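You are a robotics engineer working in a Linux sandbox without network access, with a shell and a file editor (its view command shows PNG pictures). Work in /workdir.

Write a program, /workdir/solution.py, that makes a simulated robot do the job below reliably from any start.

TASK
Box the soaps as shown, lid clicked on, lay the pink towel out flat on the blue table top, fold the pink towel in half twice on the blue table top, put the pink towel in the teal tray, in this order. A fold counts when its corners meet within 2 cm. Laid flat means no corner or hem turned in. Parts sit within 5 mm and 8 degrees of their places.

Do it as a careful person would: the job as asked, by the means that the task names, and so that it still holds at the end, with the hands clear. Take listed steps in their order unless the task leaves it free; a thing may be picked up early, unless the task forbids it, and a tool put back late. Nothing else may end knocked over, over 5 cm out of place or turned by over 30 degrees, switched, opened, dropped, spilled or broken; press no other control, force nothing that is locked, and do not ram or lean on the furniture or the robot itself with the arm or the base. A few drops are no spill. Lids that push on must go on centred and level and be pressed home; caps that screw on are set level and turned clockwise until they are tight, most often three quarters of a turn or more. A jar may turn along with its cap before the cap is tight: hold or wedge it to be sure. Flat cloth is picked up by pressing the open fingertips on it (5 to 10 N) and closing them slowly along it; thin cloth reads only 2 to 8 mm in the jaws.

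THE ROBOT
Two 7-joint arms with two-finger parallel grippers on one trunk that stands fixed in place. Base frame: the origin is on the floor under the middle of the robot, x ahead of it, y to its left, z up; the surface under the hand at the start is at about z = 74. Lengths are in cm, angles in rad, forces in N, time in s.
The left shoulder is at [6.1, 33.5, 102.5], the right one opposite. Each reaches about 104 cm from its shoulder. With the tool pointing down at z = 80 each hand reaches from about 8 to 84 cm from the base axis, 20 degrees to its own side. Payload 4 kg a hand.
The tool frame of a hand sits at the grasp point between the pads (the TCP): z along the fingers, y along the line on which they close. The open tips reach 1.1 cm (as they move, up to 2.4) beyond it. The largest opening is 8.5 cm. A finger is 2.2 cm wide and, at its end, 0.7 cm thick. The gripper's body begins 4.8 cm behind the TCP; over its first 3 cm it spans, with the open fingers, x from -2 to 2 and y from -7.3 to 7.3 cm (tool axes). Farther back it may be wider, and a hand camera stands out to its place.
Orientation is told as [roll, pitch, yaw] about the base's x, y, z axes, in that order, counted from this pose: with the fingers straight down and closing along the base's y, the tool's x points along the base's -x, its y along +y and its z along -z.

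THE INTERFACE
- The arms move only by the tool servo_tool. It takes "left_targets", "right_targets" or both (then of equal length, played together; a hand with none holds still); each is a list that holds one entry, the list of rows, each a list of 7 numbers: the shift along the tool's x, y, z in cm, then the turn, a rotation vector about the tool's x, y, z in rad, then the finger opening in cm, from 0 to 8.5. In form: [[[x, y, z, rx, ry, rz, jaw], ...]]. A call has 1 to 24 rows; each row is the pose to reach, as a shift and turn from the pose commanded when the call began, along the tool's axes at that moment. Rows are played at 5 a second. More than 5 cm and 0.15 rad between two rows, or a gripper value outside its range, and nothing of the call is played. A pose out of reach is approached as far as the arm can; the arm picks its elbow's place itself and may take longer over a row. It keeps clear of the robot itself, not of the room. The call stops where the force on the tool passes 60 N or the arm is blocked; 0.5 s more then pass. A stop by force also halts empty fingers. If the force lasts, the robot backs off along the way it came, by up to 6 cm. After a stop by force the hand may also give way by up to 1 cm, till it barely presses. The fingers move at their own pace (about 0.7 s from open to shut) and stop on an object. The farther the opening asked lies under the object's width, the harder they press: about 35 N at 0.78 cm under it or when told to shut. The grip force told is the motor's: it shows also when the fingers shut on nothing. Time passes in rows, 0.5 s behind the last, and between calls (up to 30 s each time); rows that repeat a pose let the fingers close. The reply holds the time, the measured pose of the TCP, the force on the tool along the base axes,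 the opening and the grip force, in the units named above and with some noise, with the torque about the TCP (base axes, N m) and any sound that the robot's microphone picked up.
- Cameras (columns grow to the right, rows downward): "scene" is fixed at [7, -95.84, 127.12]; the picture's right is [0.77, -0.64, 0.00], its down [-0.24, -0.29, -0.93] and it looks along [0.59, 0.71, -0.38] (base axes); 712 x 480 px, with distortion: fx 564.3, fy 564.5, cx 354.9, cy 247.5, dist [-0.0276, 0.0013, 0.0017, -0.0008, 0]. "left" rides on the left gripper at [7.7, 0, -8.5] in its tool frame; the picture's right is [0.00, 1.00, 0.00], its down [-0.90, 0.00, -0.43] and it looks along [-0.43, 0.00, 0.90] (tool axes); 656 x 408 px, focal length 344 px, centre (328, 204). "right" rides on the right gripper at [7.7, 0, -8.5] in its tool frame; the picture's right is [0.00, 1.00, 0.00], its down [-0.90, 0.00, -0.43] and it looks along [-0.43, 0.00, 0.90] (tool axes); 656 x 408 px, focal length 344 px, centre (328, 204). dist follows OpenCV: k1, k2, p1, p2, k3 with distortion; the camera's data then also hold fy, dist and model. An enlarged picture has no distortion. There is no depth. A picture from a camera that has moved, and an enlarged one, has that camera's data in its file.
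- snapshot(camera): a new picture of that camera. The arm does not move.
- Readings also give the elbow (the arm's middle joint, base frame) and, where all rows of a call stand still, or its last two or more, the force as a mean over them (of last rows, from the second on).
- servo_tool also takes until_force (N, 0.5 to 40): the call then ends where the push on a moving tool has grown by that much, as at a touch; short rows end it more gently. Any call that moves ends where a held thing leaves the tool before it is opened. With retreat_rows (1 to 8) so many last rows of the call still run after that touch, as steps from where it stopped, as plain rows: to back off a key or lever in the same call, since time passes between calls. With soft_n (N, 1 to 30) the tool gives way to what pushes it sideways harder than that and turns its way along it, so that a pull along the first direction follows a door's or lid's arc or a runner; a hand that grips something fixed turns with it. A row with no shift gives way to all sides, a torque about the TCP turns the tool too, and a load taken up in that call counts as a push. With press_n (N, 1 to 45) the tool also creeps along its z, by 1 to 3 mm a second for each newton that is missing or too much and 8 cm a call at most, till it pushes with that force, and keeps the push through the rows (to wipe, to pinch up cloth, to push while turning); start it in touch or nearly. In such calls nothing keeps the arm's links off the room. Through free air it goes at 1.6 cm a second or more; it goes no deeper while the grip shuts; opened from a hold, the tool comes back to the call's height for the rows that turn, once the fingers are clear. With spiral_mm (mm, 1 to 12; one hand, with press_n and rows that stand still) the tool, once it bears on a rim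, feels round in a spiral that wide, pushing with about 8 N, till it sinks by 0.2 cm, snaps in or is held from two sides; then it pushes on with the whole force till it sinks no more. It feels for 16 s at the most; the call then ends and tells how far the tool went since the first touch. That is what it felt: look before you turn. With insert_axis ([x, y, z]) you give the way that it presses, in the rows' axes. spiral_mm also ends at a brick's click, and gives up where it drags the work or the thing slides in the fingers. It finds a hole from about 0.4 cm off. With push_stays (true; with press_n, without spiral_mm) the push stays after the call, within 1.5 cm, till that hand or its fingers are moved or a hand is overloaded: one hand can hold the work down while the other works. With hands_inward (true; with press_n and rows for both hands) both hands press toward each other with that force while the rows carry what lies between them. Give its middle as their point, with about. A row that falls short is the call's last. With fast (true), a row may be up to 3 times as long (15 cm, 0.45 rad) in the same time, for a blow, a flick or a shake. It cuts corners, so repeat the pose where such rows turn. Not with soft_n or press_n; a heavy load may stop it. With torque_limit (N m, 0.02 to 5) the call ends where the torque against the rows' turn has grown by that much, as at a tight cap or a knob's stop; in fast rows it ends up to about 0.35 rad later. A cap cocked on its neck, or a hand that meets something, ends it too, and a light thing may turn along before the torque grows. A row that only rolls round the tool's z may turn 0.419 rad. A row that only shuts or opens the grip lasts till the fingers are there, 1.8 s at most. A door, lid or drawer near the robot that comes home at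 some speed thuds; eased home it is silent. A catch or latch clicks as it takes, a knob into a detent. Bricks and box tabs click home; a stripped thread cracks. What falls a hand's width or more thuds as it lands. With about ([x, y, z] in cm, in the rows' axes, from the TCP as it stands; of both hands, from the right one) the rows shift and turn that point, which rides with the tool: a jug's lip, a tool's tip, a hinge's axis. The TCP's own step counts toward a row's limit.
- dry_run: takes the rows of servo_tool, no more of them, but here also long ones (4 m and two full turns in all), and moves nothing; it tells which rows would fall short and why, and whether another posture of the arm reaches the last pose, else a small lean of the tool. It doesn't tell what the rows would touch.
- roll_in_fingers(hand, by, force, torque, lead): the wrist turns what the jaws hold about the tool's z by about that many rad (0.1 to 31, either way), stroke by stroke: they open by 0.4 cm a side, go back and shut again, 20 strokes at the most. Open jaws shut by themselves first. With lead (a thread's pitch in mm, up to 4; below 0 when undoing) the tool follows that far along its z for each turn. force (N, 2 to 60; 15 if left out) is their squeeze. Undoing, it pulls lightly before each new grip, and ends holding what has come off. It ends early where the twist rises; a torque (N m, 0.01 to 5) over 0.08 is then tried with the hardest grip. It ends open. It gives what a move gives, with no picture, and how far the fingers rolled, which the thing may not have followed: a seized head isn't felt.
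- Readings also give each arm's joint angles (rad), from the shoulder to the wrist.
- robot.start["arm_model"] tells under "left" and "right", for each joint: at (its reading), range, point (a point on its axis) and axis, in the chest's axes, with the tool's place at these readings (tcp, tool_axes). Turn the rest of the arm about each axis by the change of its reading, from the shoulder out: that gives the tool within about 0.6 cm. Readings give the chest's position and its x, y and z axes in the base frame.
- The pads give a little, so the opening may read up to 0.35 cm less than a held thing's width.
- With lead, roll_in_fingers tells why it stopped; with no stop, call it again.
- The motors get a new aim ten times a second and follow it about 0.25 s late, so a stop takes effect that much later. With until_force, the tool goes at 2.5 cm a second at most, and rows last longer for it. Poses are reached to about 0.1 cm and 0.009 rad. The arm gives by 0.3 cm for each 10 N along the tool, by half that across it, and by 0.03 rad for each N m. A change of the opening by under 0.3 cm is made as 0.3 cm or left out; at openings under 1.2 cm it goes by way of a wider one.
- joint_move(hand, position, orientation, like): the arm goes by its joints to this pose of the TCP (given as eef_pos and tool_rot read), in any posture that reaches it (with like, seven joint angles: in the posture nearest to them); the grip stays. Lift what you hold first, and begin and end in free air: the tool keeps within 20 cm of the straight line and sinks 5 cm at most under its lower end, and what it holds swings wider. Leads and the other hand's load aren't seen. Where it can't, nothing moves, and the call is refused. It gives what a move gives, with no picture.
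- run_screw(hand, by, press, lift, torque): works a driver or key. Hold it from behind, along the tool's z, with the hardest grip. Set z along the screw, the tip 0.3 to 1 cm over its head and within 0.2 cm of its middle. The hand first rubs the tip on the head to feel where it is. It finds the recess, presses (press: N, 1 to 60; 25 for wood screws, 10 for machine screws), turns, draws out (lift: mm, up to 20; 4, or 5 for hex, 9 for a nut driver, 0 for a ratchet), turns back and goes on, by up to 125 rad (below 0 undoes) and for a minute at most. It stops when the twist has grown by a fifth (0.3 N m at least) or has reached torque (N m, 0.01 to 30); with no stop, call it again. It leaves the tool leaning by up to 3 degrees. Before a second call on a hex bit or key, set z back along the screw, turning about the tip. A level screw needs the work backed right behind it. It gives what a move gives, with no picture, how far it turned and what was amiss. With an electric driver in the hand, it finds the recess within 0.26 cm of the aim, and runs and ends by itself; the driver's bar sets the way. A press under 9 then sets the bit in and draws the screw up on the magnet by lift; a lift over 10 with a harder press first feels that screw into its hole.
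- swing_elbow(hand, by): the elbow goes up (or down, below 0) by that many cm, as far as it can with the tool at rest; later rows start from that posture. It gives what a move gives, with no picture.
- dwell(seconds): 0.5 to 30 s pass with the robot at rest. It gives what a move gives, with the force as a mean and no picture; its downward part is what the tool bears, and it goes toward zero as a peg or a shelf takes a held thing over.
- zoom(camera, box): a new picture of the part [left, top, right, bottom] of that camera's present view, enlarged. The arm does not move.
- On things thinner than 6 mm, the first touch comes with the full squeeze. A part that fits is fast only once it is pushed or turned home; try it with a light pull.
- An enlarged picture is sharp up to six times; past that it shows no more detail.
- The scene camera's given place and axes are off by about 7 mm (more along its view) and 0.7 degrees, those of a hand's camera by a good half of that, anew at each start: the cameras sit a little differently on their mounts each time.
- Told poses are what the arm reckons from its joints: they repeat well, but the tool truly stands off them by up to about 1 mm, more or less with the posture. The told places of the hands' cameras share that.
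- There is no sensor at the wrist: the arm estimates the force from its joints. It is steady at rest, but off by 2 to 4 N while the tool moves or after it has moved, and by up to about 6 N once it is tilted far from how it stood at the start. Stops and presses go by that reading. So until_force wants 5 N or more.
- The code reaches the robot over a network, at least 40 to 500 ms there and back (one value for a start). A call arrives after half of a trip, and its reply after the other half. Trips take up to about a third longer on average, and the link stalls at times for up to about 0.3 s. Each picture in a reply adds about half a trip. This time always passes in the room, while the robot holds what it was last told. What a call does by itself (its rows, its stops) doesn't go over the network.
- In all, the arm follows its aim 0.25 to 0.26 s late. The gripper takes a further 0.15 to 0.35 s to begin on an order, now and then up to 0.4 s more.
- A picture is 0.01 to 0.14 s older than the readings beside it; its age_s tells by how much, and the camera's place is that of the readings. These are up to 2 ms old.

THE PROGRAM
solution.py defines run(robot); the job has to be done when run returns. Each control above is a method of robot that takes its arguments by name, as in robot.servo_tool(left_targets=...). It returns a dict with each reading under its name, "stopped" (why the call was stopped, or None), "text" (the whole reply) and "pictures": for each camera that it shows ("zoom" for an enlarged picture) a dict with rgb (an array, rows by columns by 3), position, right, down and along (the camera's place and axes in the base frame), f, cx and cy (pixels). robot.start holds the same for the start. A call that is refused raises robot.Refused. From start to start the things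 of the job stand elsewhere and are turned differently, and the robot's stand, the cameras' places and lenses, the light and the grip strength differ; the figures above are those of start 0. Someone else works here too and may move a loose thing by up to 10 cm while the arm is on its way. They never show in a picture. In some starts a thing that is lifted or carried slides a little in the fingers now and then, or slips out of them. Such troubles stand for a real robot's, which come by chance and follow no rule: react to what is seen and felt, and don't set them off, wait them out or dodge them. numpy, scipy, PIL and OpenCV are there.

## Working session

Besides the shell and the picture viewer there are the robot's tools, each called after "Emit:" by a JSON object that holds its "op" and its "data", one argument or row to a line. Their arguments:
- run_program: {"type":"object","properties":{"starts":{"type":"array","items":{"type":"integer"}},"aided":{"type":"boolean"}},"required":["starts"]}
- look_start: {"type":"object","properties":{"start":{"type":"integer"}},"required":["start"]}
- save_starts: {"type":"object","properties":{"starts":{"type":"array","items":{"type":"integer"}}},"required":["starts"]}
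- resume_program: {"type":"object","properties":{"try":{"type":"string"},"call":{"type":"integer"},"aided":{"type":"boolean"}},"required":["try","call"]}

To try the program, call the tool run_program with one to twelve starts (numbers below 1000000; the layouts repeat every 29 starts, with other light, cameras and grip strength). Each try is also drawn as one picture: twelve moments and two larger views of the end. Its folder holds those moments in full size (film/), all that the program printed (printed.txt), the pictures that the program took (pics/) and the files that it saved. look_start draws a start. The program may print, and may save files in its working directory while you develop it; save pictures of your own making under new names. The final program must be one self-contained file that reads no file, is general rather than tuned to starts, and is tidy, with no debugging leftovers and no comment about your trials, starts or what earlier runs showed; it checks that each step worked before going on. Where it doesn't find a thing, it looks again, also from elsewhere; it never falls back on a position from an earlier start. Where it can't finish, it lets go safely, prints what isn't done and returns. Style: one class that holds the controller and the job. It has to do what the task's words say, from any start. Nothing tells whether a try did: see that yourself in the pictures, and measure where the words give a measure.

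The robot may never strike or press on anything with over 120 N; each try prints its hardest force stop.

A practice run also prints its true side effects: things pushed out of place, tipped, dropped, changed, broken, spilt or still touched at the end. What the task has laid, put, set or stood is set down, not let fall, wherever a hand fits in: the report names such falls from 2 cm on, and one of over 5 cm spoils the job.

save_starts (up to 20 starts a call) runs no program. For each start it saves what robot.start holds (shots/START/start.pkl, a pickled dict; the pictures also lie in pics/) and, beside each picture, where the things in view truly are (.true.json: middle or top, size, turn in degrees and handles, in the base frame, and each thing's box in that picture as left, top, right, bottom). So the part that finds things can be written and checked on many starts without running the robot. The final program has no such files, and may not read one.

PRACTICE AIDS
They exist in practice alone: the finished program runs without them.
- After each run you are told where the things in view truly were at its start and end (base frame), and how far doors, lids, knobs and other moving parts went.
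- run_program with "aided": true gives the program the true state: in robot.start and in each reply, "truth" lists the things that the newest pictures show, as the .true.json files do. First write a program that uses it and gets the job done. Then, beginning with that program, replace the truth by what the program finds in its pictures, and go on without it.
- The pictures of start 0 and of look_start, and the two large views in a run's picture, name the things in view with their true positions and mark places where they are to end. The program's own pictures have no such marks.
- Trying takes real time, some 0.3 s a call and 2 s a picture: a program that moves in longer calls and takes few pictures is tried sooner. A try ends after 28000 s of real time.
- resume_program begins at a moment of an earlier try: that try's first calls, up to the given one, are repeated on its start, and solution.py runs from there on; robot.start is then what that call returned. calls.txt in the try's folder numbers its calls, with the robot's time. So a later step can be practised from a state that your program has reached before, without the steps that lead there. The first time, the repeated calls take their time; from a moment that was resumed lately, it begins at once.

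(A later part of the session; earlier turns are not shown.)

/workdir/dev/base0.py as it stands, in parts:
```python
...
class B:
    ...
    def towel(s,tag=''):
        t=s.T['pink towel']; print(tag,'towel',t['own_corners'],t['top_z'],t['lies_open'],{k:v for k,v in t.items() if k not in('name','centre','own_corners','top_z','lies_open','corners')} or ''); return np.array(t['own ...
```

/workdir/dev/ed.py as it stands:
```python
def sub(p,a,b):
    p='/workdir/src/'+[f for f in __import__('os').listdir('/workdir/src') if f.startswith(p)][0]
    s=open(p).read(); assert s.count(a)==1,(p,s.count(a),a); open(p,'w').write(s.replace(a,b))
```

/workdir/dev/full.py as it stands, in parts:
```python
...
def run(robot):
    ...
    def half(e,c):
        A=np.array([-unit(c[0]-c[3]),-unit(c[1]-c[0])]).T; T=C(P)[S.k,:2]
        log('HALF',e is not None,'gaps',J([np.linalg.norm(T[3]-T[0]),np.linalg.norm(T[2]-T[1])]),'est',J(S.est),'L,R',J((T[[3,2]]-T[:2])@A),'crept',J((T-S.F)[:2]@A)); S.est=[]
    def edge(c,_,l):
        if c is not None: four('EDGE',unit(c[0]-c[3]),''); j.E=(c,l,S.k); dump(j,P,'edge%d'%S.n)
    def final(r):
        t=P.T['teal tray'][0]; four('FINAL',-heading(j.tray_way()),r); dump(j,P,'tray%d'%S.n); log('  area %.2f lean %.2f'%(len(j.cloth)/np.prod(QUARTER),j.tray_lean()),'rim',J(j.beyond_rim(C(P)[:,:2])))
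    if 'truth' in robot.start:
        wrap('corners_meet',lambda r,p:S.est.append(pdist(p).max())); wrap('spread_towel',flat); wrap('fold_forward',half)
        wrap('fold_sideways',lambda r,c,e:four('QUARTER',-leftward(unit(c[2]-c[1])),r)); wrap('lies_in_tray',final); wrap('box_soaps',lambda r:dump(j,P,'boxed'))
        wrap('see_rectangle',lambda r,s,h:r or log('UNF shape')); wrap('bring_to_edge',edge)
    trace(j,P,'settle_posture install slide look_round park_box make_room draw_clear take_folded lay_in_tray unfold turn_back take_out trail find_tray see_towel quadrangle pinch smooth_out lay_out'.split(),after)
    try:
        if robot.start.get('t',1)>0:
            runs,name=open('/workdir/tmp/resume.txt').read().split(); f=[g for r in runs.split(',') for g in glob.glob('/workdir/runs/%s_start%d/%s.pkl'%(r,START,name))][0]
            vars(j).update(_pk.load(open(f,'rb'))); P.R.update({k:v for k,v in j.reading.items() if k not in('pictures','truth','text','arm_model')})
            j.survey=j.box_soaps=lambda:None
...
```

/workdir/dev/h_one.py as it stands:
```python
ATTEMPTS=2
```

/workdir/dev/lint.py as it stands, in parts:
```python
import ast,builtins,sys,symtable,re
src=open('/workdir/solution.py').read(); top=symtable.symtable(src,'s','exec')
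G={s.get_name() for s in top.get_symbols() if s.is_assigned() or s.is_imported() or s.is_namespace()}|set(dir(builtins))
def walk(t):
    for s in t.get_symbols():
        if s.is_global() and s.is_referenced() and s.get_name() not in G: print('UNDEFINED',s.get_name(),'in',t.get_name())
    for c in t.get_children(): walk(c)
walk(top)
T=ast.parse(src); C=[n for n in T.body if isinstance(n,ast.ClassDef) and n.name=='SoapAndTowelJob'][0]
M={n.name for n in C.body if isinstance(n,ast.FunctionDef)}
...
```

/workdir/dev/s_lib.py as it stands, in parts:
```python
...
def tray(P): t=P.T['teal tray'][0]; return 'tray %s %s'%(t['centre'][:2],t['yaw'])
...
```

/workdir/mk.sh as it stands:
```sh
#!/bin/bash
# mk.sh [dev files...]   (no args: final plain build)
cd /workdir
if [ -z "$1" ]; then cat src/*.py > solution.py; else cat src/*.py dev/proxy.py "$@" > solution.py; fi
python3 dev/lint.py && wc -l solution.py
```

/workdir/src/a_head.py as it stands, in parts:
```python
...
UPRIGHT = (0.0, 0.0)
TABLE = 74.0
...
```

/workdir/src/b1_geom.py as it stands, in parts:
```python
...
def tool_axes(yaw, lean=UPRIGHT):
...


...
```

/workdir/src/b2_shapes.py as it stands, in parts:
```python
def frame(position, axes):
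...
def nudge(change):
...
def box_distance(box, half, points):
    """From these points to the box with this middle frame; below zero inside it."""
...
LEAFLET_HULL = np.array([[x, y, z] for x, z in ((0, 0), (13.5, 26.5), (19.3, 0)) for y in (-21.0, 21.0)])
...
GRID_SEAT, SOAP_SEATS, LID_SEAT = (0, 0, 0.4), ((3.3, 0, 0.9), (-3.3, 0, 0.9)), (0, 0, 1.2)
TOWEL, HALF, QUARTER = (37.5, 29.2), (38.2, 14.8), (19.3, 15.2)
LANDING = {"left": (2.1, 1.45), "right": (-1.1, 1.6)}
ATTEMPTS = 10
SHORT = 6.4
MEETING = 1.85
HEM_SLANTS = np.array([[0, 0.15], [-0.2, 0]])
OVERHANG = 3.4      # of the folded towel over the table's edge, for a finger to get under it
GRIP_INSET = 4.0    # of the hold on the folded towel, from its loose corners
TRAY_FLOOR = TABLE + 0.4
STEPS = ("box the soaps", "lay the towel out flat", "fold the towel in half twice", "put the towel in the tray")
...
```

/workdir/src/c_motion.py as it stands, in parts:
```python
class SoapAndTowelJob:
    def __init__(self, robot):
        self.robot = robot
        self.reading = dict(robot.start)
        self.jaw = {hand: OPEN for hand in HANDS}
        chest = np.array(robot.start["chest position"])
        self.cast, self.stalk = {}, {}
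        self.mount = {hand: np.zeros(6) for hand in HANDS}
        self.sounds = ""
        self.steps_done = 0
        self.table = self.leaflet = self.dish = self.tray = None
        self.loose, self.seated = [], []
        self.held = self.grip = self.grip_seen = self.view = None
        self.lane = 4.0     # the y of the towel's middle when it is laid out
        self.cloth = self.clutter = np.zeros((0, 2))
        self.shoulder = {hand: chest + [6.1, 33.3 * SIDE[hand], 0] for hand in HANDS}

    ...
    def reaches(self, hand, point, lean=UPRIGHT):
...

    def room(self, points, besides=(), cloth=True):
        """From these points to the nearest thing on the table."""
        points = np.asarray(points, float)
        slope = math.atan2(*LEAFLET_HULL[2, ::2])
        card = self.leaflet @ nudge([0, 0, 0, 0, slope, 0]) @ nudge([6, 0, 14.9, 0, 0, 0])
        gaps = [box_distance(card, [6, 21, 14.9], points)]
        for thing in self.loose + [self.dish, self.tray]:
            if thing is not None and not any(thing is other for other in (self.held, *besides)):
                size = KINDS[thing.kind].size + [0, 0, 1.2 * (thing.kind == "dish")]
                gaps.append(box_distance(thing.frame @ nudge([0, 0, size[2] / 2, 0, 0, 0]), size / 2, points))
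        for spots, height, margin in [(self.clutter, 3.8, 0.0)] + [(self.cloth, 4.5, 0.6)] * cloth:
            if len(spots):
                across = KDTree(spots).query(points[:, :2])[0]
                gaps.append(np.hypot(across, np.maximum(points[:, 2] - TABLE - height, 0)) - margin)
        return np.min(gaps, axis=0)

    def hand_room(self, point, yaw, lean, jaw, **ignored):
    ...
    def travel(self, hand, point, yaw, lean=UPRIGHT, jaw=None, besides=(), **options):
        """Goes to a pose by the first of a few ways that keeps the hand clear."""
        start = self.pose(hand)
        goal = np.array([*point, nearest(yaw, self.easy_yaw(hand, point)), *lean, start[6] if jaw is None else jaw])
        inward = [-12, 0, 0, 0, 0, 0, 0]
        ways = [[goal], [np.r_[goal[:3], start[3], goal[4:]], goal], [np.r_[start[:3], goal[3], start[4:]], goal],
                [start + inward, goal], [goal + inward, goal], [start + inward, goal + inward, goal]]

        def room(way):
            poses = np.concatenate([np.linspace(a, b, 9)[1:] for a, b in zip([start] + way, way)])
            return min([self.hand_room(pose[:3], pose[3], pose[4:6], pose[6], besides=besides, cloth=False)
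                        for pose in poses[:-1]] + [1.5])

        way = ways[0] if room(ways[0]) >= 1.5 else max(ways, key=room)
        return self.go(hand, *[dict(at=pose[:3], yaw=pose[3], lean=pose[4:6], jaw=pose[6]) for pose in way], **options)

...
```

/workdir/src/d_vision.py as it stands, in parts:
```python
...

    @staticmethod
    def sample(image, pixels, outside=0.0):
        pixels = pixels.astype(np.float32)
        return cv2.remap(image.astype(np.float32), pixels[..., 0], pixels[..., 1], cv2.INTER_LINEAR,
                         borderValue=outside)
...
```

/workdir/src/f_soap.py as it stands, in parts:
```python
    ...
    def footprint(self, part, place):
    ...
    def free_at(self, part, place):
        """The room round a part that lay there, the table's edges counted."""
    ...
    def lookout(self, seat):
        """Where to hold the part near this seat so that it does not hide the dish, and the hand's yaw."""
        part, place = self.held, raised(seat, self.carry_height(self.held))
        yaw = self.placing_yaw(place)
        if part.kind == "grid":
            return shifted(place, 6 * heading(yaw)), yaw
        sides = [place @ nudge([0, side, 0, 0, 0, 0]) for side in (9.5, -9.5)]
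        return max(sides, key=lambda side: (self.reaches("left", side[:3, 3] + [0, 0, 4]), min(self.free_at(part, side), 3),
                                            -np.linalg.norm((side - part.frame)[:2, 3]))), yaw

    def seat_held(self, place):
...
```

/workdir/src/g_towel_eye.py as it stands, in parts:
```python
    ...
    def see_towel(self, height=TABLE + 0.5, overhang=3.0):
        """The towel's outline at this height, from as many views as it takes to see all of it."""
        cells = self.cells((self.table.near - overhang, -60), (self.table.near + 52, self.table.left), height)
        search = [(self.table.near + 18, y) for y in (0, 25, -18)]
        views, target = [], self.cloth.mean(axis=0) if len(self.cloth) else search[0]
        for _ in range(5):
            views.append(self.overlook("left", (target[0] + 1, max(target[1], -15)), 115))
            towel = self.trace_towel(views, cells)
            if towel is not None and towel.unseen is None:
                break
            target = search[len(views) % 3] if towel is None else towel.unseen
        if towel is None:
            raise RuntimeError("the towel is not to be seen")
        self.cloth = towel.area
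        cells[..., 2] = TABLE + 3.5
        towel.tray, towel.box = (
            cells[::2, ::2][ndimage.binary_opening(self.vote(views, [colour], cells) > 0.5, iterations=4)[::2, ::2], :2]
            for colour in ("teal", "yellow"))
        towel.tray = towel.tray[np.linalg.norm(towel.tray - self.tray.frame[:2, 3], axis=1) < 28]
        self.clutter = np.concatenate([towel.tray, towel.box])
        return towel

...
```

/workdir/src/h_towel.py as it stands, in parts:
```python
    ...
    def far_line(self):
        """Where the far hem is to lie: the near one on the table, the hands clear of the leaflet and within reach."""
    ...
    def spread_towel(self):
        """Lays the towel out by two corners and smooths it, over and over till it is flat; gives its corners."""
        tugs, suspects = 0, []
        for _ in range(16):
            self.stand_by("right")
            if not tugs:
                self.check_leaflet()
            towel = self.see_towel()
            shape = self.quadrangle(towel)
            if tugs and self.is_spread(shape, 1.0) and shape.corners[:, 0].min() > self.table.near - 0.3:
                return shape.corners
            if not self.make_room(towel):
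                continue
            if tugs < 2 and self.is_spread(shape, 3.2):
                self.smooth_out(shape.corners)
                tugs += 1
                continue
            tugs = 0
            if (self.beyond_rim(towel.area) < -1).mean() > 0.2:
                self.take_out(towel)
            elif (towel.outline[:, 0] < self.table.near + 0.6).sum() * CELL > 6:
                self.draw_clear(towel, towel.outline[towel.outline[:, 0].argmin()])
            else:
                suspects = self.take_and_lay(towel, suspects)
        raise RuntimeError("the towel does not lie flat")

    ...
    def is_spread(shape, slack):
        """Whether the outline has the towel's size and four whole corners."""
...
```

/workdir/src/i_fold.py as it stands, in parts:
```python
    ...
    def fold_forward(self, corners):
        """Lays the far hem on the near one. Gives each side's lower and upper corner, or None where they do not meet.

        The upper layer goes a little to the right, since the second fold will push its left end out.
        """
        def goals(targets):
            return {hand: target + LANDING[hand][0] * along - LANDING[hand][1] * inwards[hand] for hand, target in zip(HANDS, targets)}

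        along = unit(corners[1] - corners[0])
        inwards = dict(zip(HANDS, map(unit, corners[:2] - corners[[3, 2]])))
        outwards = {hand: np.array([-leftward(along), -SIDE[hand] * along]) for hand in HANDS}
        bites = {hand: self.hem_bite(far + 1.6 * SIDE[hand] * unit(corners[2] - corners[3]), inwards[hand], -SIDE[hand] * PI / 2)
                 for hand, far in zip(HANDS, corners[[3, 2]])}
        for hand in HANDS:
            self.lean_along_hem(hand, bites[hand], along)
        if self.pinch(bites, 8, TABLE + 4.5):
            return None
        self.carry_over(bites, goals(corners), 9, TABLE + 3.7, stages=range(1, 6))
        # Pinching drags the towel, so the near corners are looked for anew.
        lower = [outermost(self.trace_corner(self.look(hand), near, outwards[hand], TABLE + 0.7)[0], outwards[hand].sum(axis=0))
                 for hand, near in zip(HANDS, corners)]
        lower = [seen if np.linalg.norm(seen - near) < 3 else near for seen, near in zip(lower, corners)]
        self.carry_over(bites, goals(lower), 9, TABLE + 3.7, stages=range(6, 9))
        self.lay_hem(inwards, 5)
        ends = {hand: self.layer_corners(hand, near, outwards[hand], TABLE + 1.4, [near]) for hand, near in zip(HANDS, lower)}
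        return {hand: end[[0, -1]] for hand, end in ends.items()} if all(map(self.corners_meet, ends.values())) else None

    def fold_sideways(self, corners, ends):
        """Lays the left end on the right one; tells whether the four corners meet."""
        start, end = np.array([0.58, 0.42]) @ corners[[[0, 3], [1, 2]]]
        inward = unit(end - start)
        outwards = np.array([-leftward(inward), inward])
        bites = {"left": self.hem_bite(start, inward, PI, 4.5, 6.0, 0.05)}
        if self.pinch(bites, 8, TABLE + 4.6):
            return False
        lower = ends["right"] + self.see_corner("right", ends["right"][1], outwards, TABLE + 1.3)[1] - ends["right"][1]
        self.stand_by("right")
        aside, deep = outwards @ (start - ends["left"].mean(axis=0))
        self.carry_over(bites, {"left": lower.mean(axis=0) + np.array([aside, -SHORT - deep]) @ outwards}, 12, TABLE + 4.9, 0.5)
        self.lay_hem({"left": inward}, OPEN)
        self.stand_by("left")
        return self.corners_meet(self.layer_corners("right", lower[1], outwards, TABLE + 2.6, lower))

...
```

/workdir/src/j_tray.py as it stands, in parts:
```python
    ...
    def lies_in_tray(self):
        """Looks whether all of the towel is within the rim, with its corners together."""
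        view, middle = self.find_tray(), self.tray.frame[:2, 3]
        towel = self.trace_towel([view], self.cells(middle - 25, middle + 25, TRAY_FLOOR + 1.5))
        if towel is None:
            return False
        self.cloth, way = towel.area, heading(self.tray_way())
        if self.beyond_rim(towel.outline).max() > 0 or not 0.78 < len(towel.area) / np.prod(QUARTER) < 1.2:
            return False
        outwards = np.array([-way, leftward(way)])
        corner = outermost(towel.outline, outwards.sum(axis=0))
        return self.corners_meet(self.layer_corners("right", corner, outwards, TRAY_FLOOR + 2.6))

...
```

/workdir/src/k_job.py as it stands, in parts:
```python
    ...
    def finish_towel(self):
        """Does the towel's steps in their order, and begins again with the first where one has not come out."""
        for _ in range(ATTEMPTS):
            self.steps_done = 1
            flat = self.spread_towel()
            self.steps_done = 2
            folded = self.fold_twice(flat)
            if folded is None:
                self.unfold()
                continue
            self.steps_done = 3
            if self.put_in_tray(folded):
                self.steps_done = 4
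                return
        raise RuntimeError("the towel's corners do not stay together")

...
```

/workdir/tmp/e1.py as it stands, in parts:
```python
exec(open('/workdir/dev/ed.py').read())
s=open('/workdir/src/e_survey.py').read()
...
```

View /workdir/tmp/m.png

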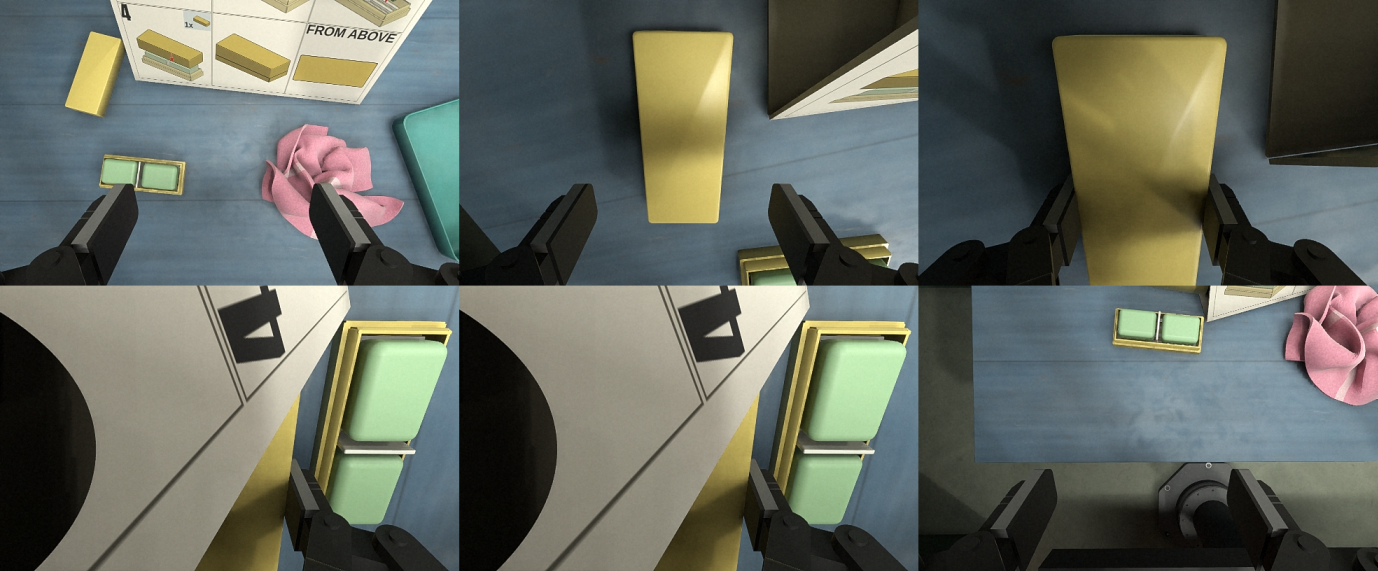

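```bash
cd /workdir && cat > tmp/e2.py <<'E'
exec(open('/workdir/dev/ed.py').read())
sub('c_','''    def room(self, points, besides=(), cloth=True):
        """From these points to the nearest thing on the table."""
        points = np.asarray(points, float)
        slope = math.atan2(*LEAFLET_HULL[2, ::2])
        card = self.leaflet @ nudge([0, 0, 0, 0, slope, 0]) @ nudge([6, 0, 14.9, 0, 0, 0])
        gaps = [box_distance(card, [6, 21, 14.9], points)]
''','''    def leaflet_room(self, points):
        slope = math.atan2(*LEAFLET_HULL[2, ::2])
        card = self.leaflet @ nudge([0, 0, 0, 0, slope, 0]) @ nudge([6, 0, 14.9, 0, 0, 0])
        return box_distance(card, [6, 21, 14.9], points)

    def room(self, points, besides=(), cloth=True):
        """From these points to the nearest thing on the table."""
        points = np.asarray(points, float)
        gaps = [self.leaflet_room(points)]
''')
sub('c_','''        """Goes to a pose by the first of a few ways that keeps the hand clear."""''','''        """Goes to a pose by the first of a few ways that keeps the hand clear, and a part that it holds."""''')
sub('c_','''            poses = np.concatenate([np.linspace(a, b, 9)[1:] for a, b in zip([start] + way, way)])
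            return min([self.hand_room(pose[:3], pose[3], pose[4:6], pose[6], besides=besides, cloth=False)
                        for pose in poses[:-1]] + [1.5])
''','''            gaps = [1.5]
            for pose in np.concatenate([np.linspace(a, b, 9)[1:] for a, b in zip([start] + way, way)])[:-1]:
                gaps.append(self.hand_room(pose[:3], pose[3], pose[4:6], pose[6], besides=besides, cloth=False))
                if self.held is not None:
                    place = frame(pose[:3], tool_axes(pose[3], pose[4:6])) @ self.grip
                    gaps.append(self.leaflet_room(self.footprint(self.held, place)).min())
            return min(gaps)
''')
sub('f_','''        sides = [place @ nudge([0, side, 0, 0, 0, 0]) for side in (9.5, -9.5)]
        return max(sides, key=lambda side: (self.reaches("left", side[:3, 3] + [0, 0, 4]), min(self.free_at(part, side), 3),
                                            -np.linalg.norm((side - part.frame)[:2, 3]))), yaw
''','''
        def worth(side):
            point = side[:3, 3] + [0, 0, 3.5]
            room = min(self.free_at(part, side), self.hand_room(point, yaw, UPRIGHT, self.jaw["left"], cloth=False) + 2, 3)
            return self.reaches("left", point), room, -np.linalg.norm((side - part.frame)[:2, 3])

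        return max((place @ nudge([0, side, 0, 0, 0, 0]) for side in (9.5, -9.5)), key=worth), yaw
''')
sub('g_','''        towel.tray = towel.tray[np''','''        towel.box = towel.box[towel.box[:, 0] > self.table.near + 3]
        towel.tray = towel.tray[np''')
E
python3 tmp/e2.py; grep -v "quadrangle\|^   !" runs/054_start15/log.txt | cut -c1-200 | head -90
```

```text
#1 8s settle_posture left [44,26.00,104] -> None 
#2 16s settle_posture right [44,-26.00,104] -> None 
#35 80s install grid [0,0,0.40] -> None 
#50 106s install soap [3.30,0,0.90] -> None 
#65 132s install soap [-3.30,0,0.90] -> None 
 #76 153s slide lid(74.36,28.13,74.00 y21.5 t0 m1.00 v1.00) -> None 
#93 187s install lid [0,0,1.20] -> None 
DUMP boxed call 93
#99 195s see_towel  -> towel 
      TRUE [[60.6,-3.9,74.3],[50.2,-12.1,74.3],[48.0,-16.4,75.5],[53.6,7.9,75.7]] top 80.3 open 0.3
 #122 234s park_box  -> None 
#122 234s make_room towel -> False lane 4.8 near 29.2 far 62.8 
#128 242s see_towel  -> towel 
      TRUE [[60.6,-3.9,74.3],[50.2,-12.1,74.3],[48.0,-16.4,75.5],[53.6,7.9,75.7]] top 80.3 open 0.3
#128 242s make_room towel -> True lane 4.8 near 29.2 far 62.8 
#136 264s draw_clear towel [46.5, -15.9] -> None 
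#142 273s see_towel  -> towel 
      TRUE [[61.1,-0.9,74.4],[48.9,-5.6,74.3],[48.2,-9.6,75.9],[54.7,11.4,75.4]] top 80.5 open 0.29
#142 273s make_room towel -> True lane 4.8 near 29.2 far 62.8 
#150 294s pinch  -> [] l [53.0,11.2,77.9,3.5] w0.44 r [47.4,-7.4,77.7,2.7] w0.32
#168 332s lay_out  -> None l [59.2,23.0,84.8,3.9] w6.00 r [59.2,-13.6,85.0,1.6] w6.07
#175 343s see_towel  -> towel 
      TRUE [[32.0,23.0,74.3],[33.8,-14.6,74.9],[61.1,-13.1,74.3],[61.1,23.4,74.4]] top 75.9 open 0.96
#175 343s make_room towel -> True lane 5.2 near 29.2 far 62.8 
#182 361s smooth_out [[31.7, 23.1], [33.7, -14.9], [61.4, -13.0], [61.6, 23.9]] -> None 
#187 371s see_towel  -> towel 
      TRUE [[32.4,22.9,74.3],[33.6,-14.2,74.9],[62.3,-14.3,74.3],[62.1,23.4,74.3]] top 74.9 open 1.0
FLAT open 1.00 top 74.90 t 371
DUMP flat1 call 187
#194 393s pinch  -> [] l [60.5,22.0,77.8,4.7] w0.28 r [60.6,-12.9,77.8,1.6] w0.32
HALF True gaps [0.9,0.8] est [1.2,0.9] L,R [[0.1,-0.9],[-0.8,0.0]] crept [[0.6,-0.5],[1.3,-0.7]]
#211 422s see_towel 75.10 -> towel 
      TRUE [[33.0,22.4,74.3],[34.9,-14.9,74.3],[34.1,-14.9,74.8],[33.1,21.5,75.4]] top 76.1 open 0.51
#218 442s pinch  -> [] l [39.2,18.5,78.0,3.2] w0.76 r [46.0,-38.0,99.0,3.1] w8.51
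QUARTER False gap 2.06 est [2.1] o/u/l [[-0.6,-0.2],[1.2,-0.6],[-0.1,1.0]] z [2.3,1.2,0.8,0.3]
 #234 482s see_towel 75.20 -> towel 
      TRUE [[34.7,-13.5,76.3],[34.5,-14.1,74.3],[33.5,-14.0,74.8],[35.1,-15.3,75.2]] top 78.6 open 0.27
  #241 501s pinch  -> [] l [44.7,-11.2,79.2,3.2] w0.71 r [45.9,-38.0,99.0,3.1] w8.51
 #246 516s turn_back {left:[[45.1, -14.8],[-0.1, 1.0]]} 37.50 76.40 -> None 
 #248 519s see_towel 75.20 -> towel 
      TRUE [[31.7,23.5,74.3],[36.4,-13.5,74.3],[35.5,-13.4,74.7],[31.4,22.1,75.4]] top 76.6 open 0.5
  #256 543s pinch  -> [] l [34.9,20.6,78.6,1.7] w0.39 r [38.2,-10.4,78.4,4.8] w0.44
 #261 559s turn_back {left:[[31.4, 20.2],[1.0, 0.1]] right:[[34.9, -10.8],[1.0, 0.1]]} 29.20 75.20 -> None 
#261 559s unfold  -> None 
#274 577s see_towel  -> towel 
      TRUE [[33.4,23.7,74.3],[39.3,-13.4,74.7],[67.6,-8.9,75.8],[62.7,26.9,74.3]] top 75.8 open 0.99
#274 577s make_room towel -> True lane 5.2 near 29.2 far 62.8 
#281 595s smooth_out [[33.2, 23.9], [39.1, -13.6], [67.8, -9.2], [62.8, 27.0]] -> None 
#294 612s see_towel  -> towel 
      TRUE [[33.9,24.0,74.3],[39.2,-13.0,74.7],[68.1,-9.0,74.3],[63.1,28.4,74.3]] top 74.7 open 1.0
FLAT open 1.00 top 74.70 t 612
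DUMP flat2 call 294
#304 642s pinch  -> [] l [61.4,26.7,77.8,4.9] w0.23 r [65.4,-7.9,77.7,1.7] w0.44
HALF False gaps [1.0,2.2] est [1.2,2.6] L,R [[-0.2,-1.0],[-2.1,0.6]] crept [[-0.2,0.1],[0.0,0.0]]
 #322 674s see_towel 75.20 -> towel 
      TRUE [[33.7,24.1,74.3],[39.2,-13.0,74.5],[37.0,-12.7,75.5],[33.7,23.1,75.3]] top 76.1 open 0.51
  #330 699s pinch  -> [] l [37.2,21.2,78.5,1.7] w0.39 r [40.3,-9.7,78.4,4.8] w0.87
 #335 715s turn_back {left:[[33.8, 20.9],[1.0, 0.1]] right:[[36.8, -10.1],[1.0, 0.1]]} 29.20 75.20 -> None 
#335 715s unfold  -> None 
DUMP end call 337
END 05:41:12 719.20 1057 steps 2
```

```bash
cd /workdir && grep -h "^HALF\|^QUARTER\|^EDGE\|^FINAL" /dev/null; for d in runs/053* runs/054*; do echo "== ${d##*/}"; grep -h "^HALF\|^QUARTER\|^EDGE\|^FINAL" $d/log.txt | sed 's/ crept.*//; s/ z \[.*//' ; done
```

```text
== 053_start0
HALF True gaps [1.6,1.1] est [1.8,1.1] L,R [[-0.5,-1.5],[1.0,0.4]]
QUARTER True gap 1.24 est [1.5] o/u/l [[-0.4,-1.2],[0.6,-0.6],[-0.4,-1.0]]
EDGE  gap 1.04 est [] o/u/l [[-0.6,-0.6],[0.4,-0.3],[-0.2,-0.7]]
FINAL False gap 1.60 est [6.8] o/u/l [[-1.0,-0.3],[0.6,-0.1],[-0.2,-0.6]]
== 053_start10
HALF True gaps [1.5,0.2] est [1.7,0.4] L,R [[-0.7,-1.3],[-0.2,0.1]]
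QUARTER True gap 1.20 est [1.0] o/u/l [[-0.8,-0.2],[0.4,-0.1],[-0.1,0.2]]
EDGE  gap 1.10 est [] o/u/l [[-0.7,0.1],[0.4,0.2],[0.1,0.3]]
FINAL True gap 0.50 est [0.5] o/u/l [[-0.2,0.3],[0.3,0.3],[0.0,0.2]]
== 053_start12
HALF True gaps [1.6,0.3] est [1.8,0.6] L,R [[-0.6,-1.5],[0.3,-0.1]]
== 053_start4
HALF False gaps [1.8,0.5] est [2.1] L,R [[-0.5,-1.7],[0.5,-0.2]]
== 053_start5
HALF False gaps [29.6,27.4] est [] L,R [[29.6,-1.0],[27.4,-0.3]]
== 053_start6
HALF False gaps [1.6,0.2] est [1.9] L,R [[-0.7,-1.5],[0.2,-0.0]]
== 053_start7
== 053_start9
HALF True gaps [1.6,0.5] est [1.5,0.6] L,R [[0.4,-1.5],[0.5,-0.2]]
QUARTER True gap 1.56 est [1.0] o/u/l [[-0.7,-0.3],[0.4,-1.4],[0.2,-0.6]]
EDGE  gap 1.50 est [] o/u/l [[-0.7,0.0],[0.3,-1.1],[0.4,-0.6]]
FINAL True gap 1.30 est [0.6] o/u/l [[-0.3,0.4],[0.1,-0.8],[0.1,-0.5]]
== 054_start11
HALF True gaps [0.9,0.3] est [1.1,0.4] L,R [[-0.3,-0.9],[0.3,0.0]]
QUARTER True gap 1.03 est [1.3] o/u/l [[-0.9,-0.4],[-0.1,-0.4],[-0.1,-0.3]]
EDGE  gap 1.04 est [] o/u/l [[-1.0,-0.4],[-0.1,-0.4],[0.0,-0.3]]
FINAL True gap 0.85 est [1.0] o/u/l [[-0.8,-0.3],[-0.3,-0.2],[-0.3,-0.2]]
== 054_start12
HALF True gaps [1.3,1.1] est [1.4,1.2] L,R [[-0.9,-1.0],[1.1,-0.1]]
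QUARTER True gap 1.92 est [1.8] o/u/l [[-1.6,-0.1],[-0.0,-0.1],[0.1,-1.0]]
EDGE  gap 2.76 est [] o/u/l [[-2.0,0.6],[-0.1,0.3],[0.2,-1.1]]
FINAL True gap 2.38 est [1.5] o/u/l [[-1.5,0.8],[-0.1,0.6],[0.1,-0.9]]
== 054_start13
== 054_start14
HALF False gaps [1.5,0.5] est [1.9] L,R [[0.2,-1.5],[0.4,-0.3]]
HALF True gaps [1.2,0.9] est [1.5,0.9] L,R [[-0.7,-1.0],[-0.1,-0.9]]
QUARTER True gap 1.71 est [1.8] o/u/l [[-0.2,-0.8],[1.4,-0.1],[0.8,0.1]]
EDGE  gap 1.63 est [] o/u/l [[-0.3,-0.3],[1.3,0.1],[0.8,0.1]]
FINAL True gap 1.94 est [1.8] o/u/l [[-0.9,0.1],[1.0,0.3],[0.5,0.2]]
== 054_start15
HALF True gaps [0.9,0.8] est [1.2,0.9] L,R [[0.1,-0.9],[-0.8,0.0]]
QUARTER False gap 2.06 est [2.1] o/u/l [[-0.6,-0.2],[1.2,-0.6],[-0.1,1.0]]
HALF False gaps [1.0,2.2] est [1.2,2.6] L,R [[-0.2,-1.0],[-2.1,0.6]]
== 054_start30
== 054_start31
HALF True gaps [1.4,0.4] est [1.8,0.4] L,R [[-0.2,-1.4],[-0.4,0.0]]
QUARTER True gap 1.33 est [1.4] o/u/l [[-0.3,-0.1],[1.0,0.2],[-0.0,0.4]]
EDGE  gap 1.30 est [] o/u/l [[-0.4,0.3],[0.9,0.5],[-0.0,0.5]]
FINAL True gap 1.65 est [1.6] o/u/l [[-0.7,0.7],[0.9,0.7],[-0.5,0.5]]
== 054_start4
HALF True gaps [1.2,0.4] est [1.6,0.3] L,R [[-0.5,-1.1],[0.2,-0.3]]
QUARTER True gap 1.02 est [1.0] o/u/l [[-0.5,-0.4],[0.5,-0.2],[0.3,-0.1]]
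EDGE  gap 1.00 est [] o/u/l [[-0.7,0.1],[0.3,0.2],[0.2,0.1]]
FINAL True gap 0.92 est [0.8] o/u/l [[-0.7,0.3],[0.2,0.3],[0.1,-0.0]]
== 054_start5
HALF True gaps [0.7,0.1] est [1.2,0.3] L,R [[-0.3,-0.6],[0.1,-0.1]]
QUARTER True gap 1.12 est [1.5] o/u/l [[-1.0,-0.1],[0.1,0.1],[0.1,-0.0]]
EDGE  gap 1.22 est [] o/u/l [[-1.0,0.1],[0.2,0.1],[0.2,-0.1]]
FINAL True gap 0.85 est [0.7] o/u/l [[-0.5,0.4],[0.3,0.4],[0.3,0.1]]
== 054_start6
HALF True gaps [0.9,0.1] est [1.1,0.4] L,R [[-0.5,-0.7],[-0.1,0.0]]
QUARTER True gap 1.60 est [1.6] o/u/l [[-0.7,-0.5],[0.9,-0.4],[-0.0,0.2]]
EDGE  gap 1.60 est [] o/u/l [[-0.9,-0.1],[0.7,-0.1],[0.1,0.3]]
FINAL True gap 1.86 est [1.7] o/u/l [[-1.2,0.4],[0.7,0.3],[-0.3,0.4]]
== 054_start7
HALF True gaps [1.6,0.2] est [1.8,0.6] L,R [[-0.4,-1.5],[-0.2,-0.1]]
QUARTER True gap 0.61 est [0.8] o/u/l [[-0.3,-0.2],[0.3,-0.1],[0.1,0.2]]
EDGE  gap 0.71 est [] o/u/l [[-0.3,-0.0],[0.4,-0.1],[0.2,0.3]]
FINAL True gap 0.99 est [1.0] o/u/l [[-0.8,0.6],[-0.1,0.2],[-0.1,0.4]]
== 054_start8
HALF False gaps [1.4,0.3] est [1.9] L,R [[-0.4,-1.3],[0.3,-0.1]]
HALF True gaps [0.9,0.5] est [1.0,0.6] L,R [[-0.6,-0.7],[-0.3,-0.4]]
QUARTER True gap 1.56 est [1.5] o/u/l [[-0.6,-0.5],[0.5,-0.1],[0.5,0.6]]
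EDGE  gap 1.53 est [] o/u/l [[-0.6,-0.3],[0.6,-0.1],[0.7,0.5]]
FINAL True gap 1.14 est [1.0] o/u/l [[-0.2,-0.2],[0.3,0.3],[0.5,0.6]]
```

```bash
cd /workdir && cat > tmp/e3.py <<'E'
exec(open('/workdir/dev/ed.py').read())
sub('g_','''    @staticmethod
    def corners_meet(points):
        return pdist(points).max() < MEETING
''','''    def corners_meet(self, points, stage):
        """Holds them to a stricter limit than the task's, which eases toward it with each attempt."""
        return pdist(points).max() < min(MEETING[stage] + 0.06 * self.attempt, 2.0)
''')
sub('i_','''        return {hand: end[[0, -1]] for hand, end in ends.items()} if all(map(self.corners_meet, ends.values())) else None
''','''        if not all(self.corners_meet(end, "half") for end in ends.values()):
            return None
        return {hand: end[[0, -1]] for hand, end in ends.items()}
''')
sub('i_','''outwards, TABLE + 2.6, lower))''','''outwards, TABLE + 2.6, lower), "quarter")''')
sub('j_','''TRAY_FLOOR + 2.6))''','''TRAY_FLOOR + 2.6), "tray")''')
sub('k_','for _ in range(ATTEMPTS):','for self.attempt in range(ATTEMPTS):')
sub('c_','self.steps_done = 0','self.steps_done = self.attempt = 0')
sub('b2','''TOWEL, HALF, QUARTER = (37.5, 29.2), (38.2, 14.8), (19.3, 15.2)
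LANDING = {"left": (2.1, 1.45), "right": (-1.1, 1.6)}
ATTEMPTS = 10
SHORT = 6.4
MEETING = 1.85
HEM_SLANTS = np.array([[0, 0.15], [-0.2, 0]])
''','''TOWEL, HALF, QUARTER = (37.5, 29.2), (38.2, 14.8), (19.3, 15.2)
# Where a hand lands in the first fold, from the corner under it: to the right, and short of the hem.
LANDING = {"left": (2.1, 1.45), "right": (-1.1, 1.6)}
SHORT = 6.4         # how far short of the lower end the hand lands in the second fold
# How far apart corners may be seen. The folded towel gets less, since carrying it shifts its layers.
MEETING = {"half": 1.95, "quarter": 1.65, "tray": 1.8}
HEM_SLANTS = np.array([[0, 0.15], [-0.2, 0]])   # from a corner to its rounded edges, for the outline and the top layer
ATTEMPTS = 10
''')
sub('h_','''            if tugs and self.is_spread(shape, 1.0) and shape.corners[:, 0].min() > self.table.near - 0.3:
''','''            clear = shape.corners[:, 0].max() < self.far_line() + 2.5
            if tugs and clear and self.is_spread(shape, 1.0) and shape.corners[:, 0].min() > self.table.near - 0.3:
''')
sub('h_','if tugs < 2 and self.is_spread(shape, 3.2):','if tugs < 2 and clear and self.is_spread(shape, 3.2):')
E
python3 tmp/e3.py; sed -i 's/lambda r,p:S.est/lambda r,p,s:S.est/' dev/full.py; echo "ATTEMPTS=3" > dev/h_one.py; ./mk.sh dev/full.py dev/h_one.py
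```

```text
1824 solution.py
```

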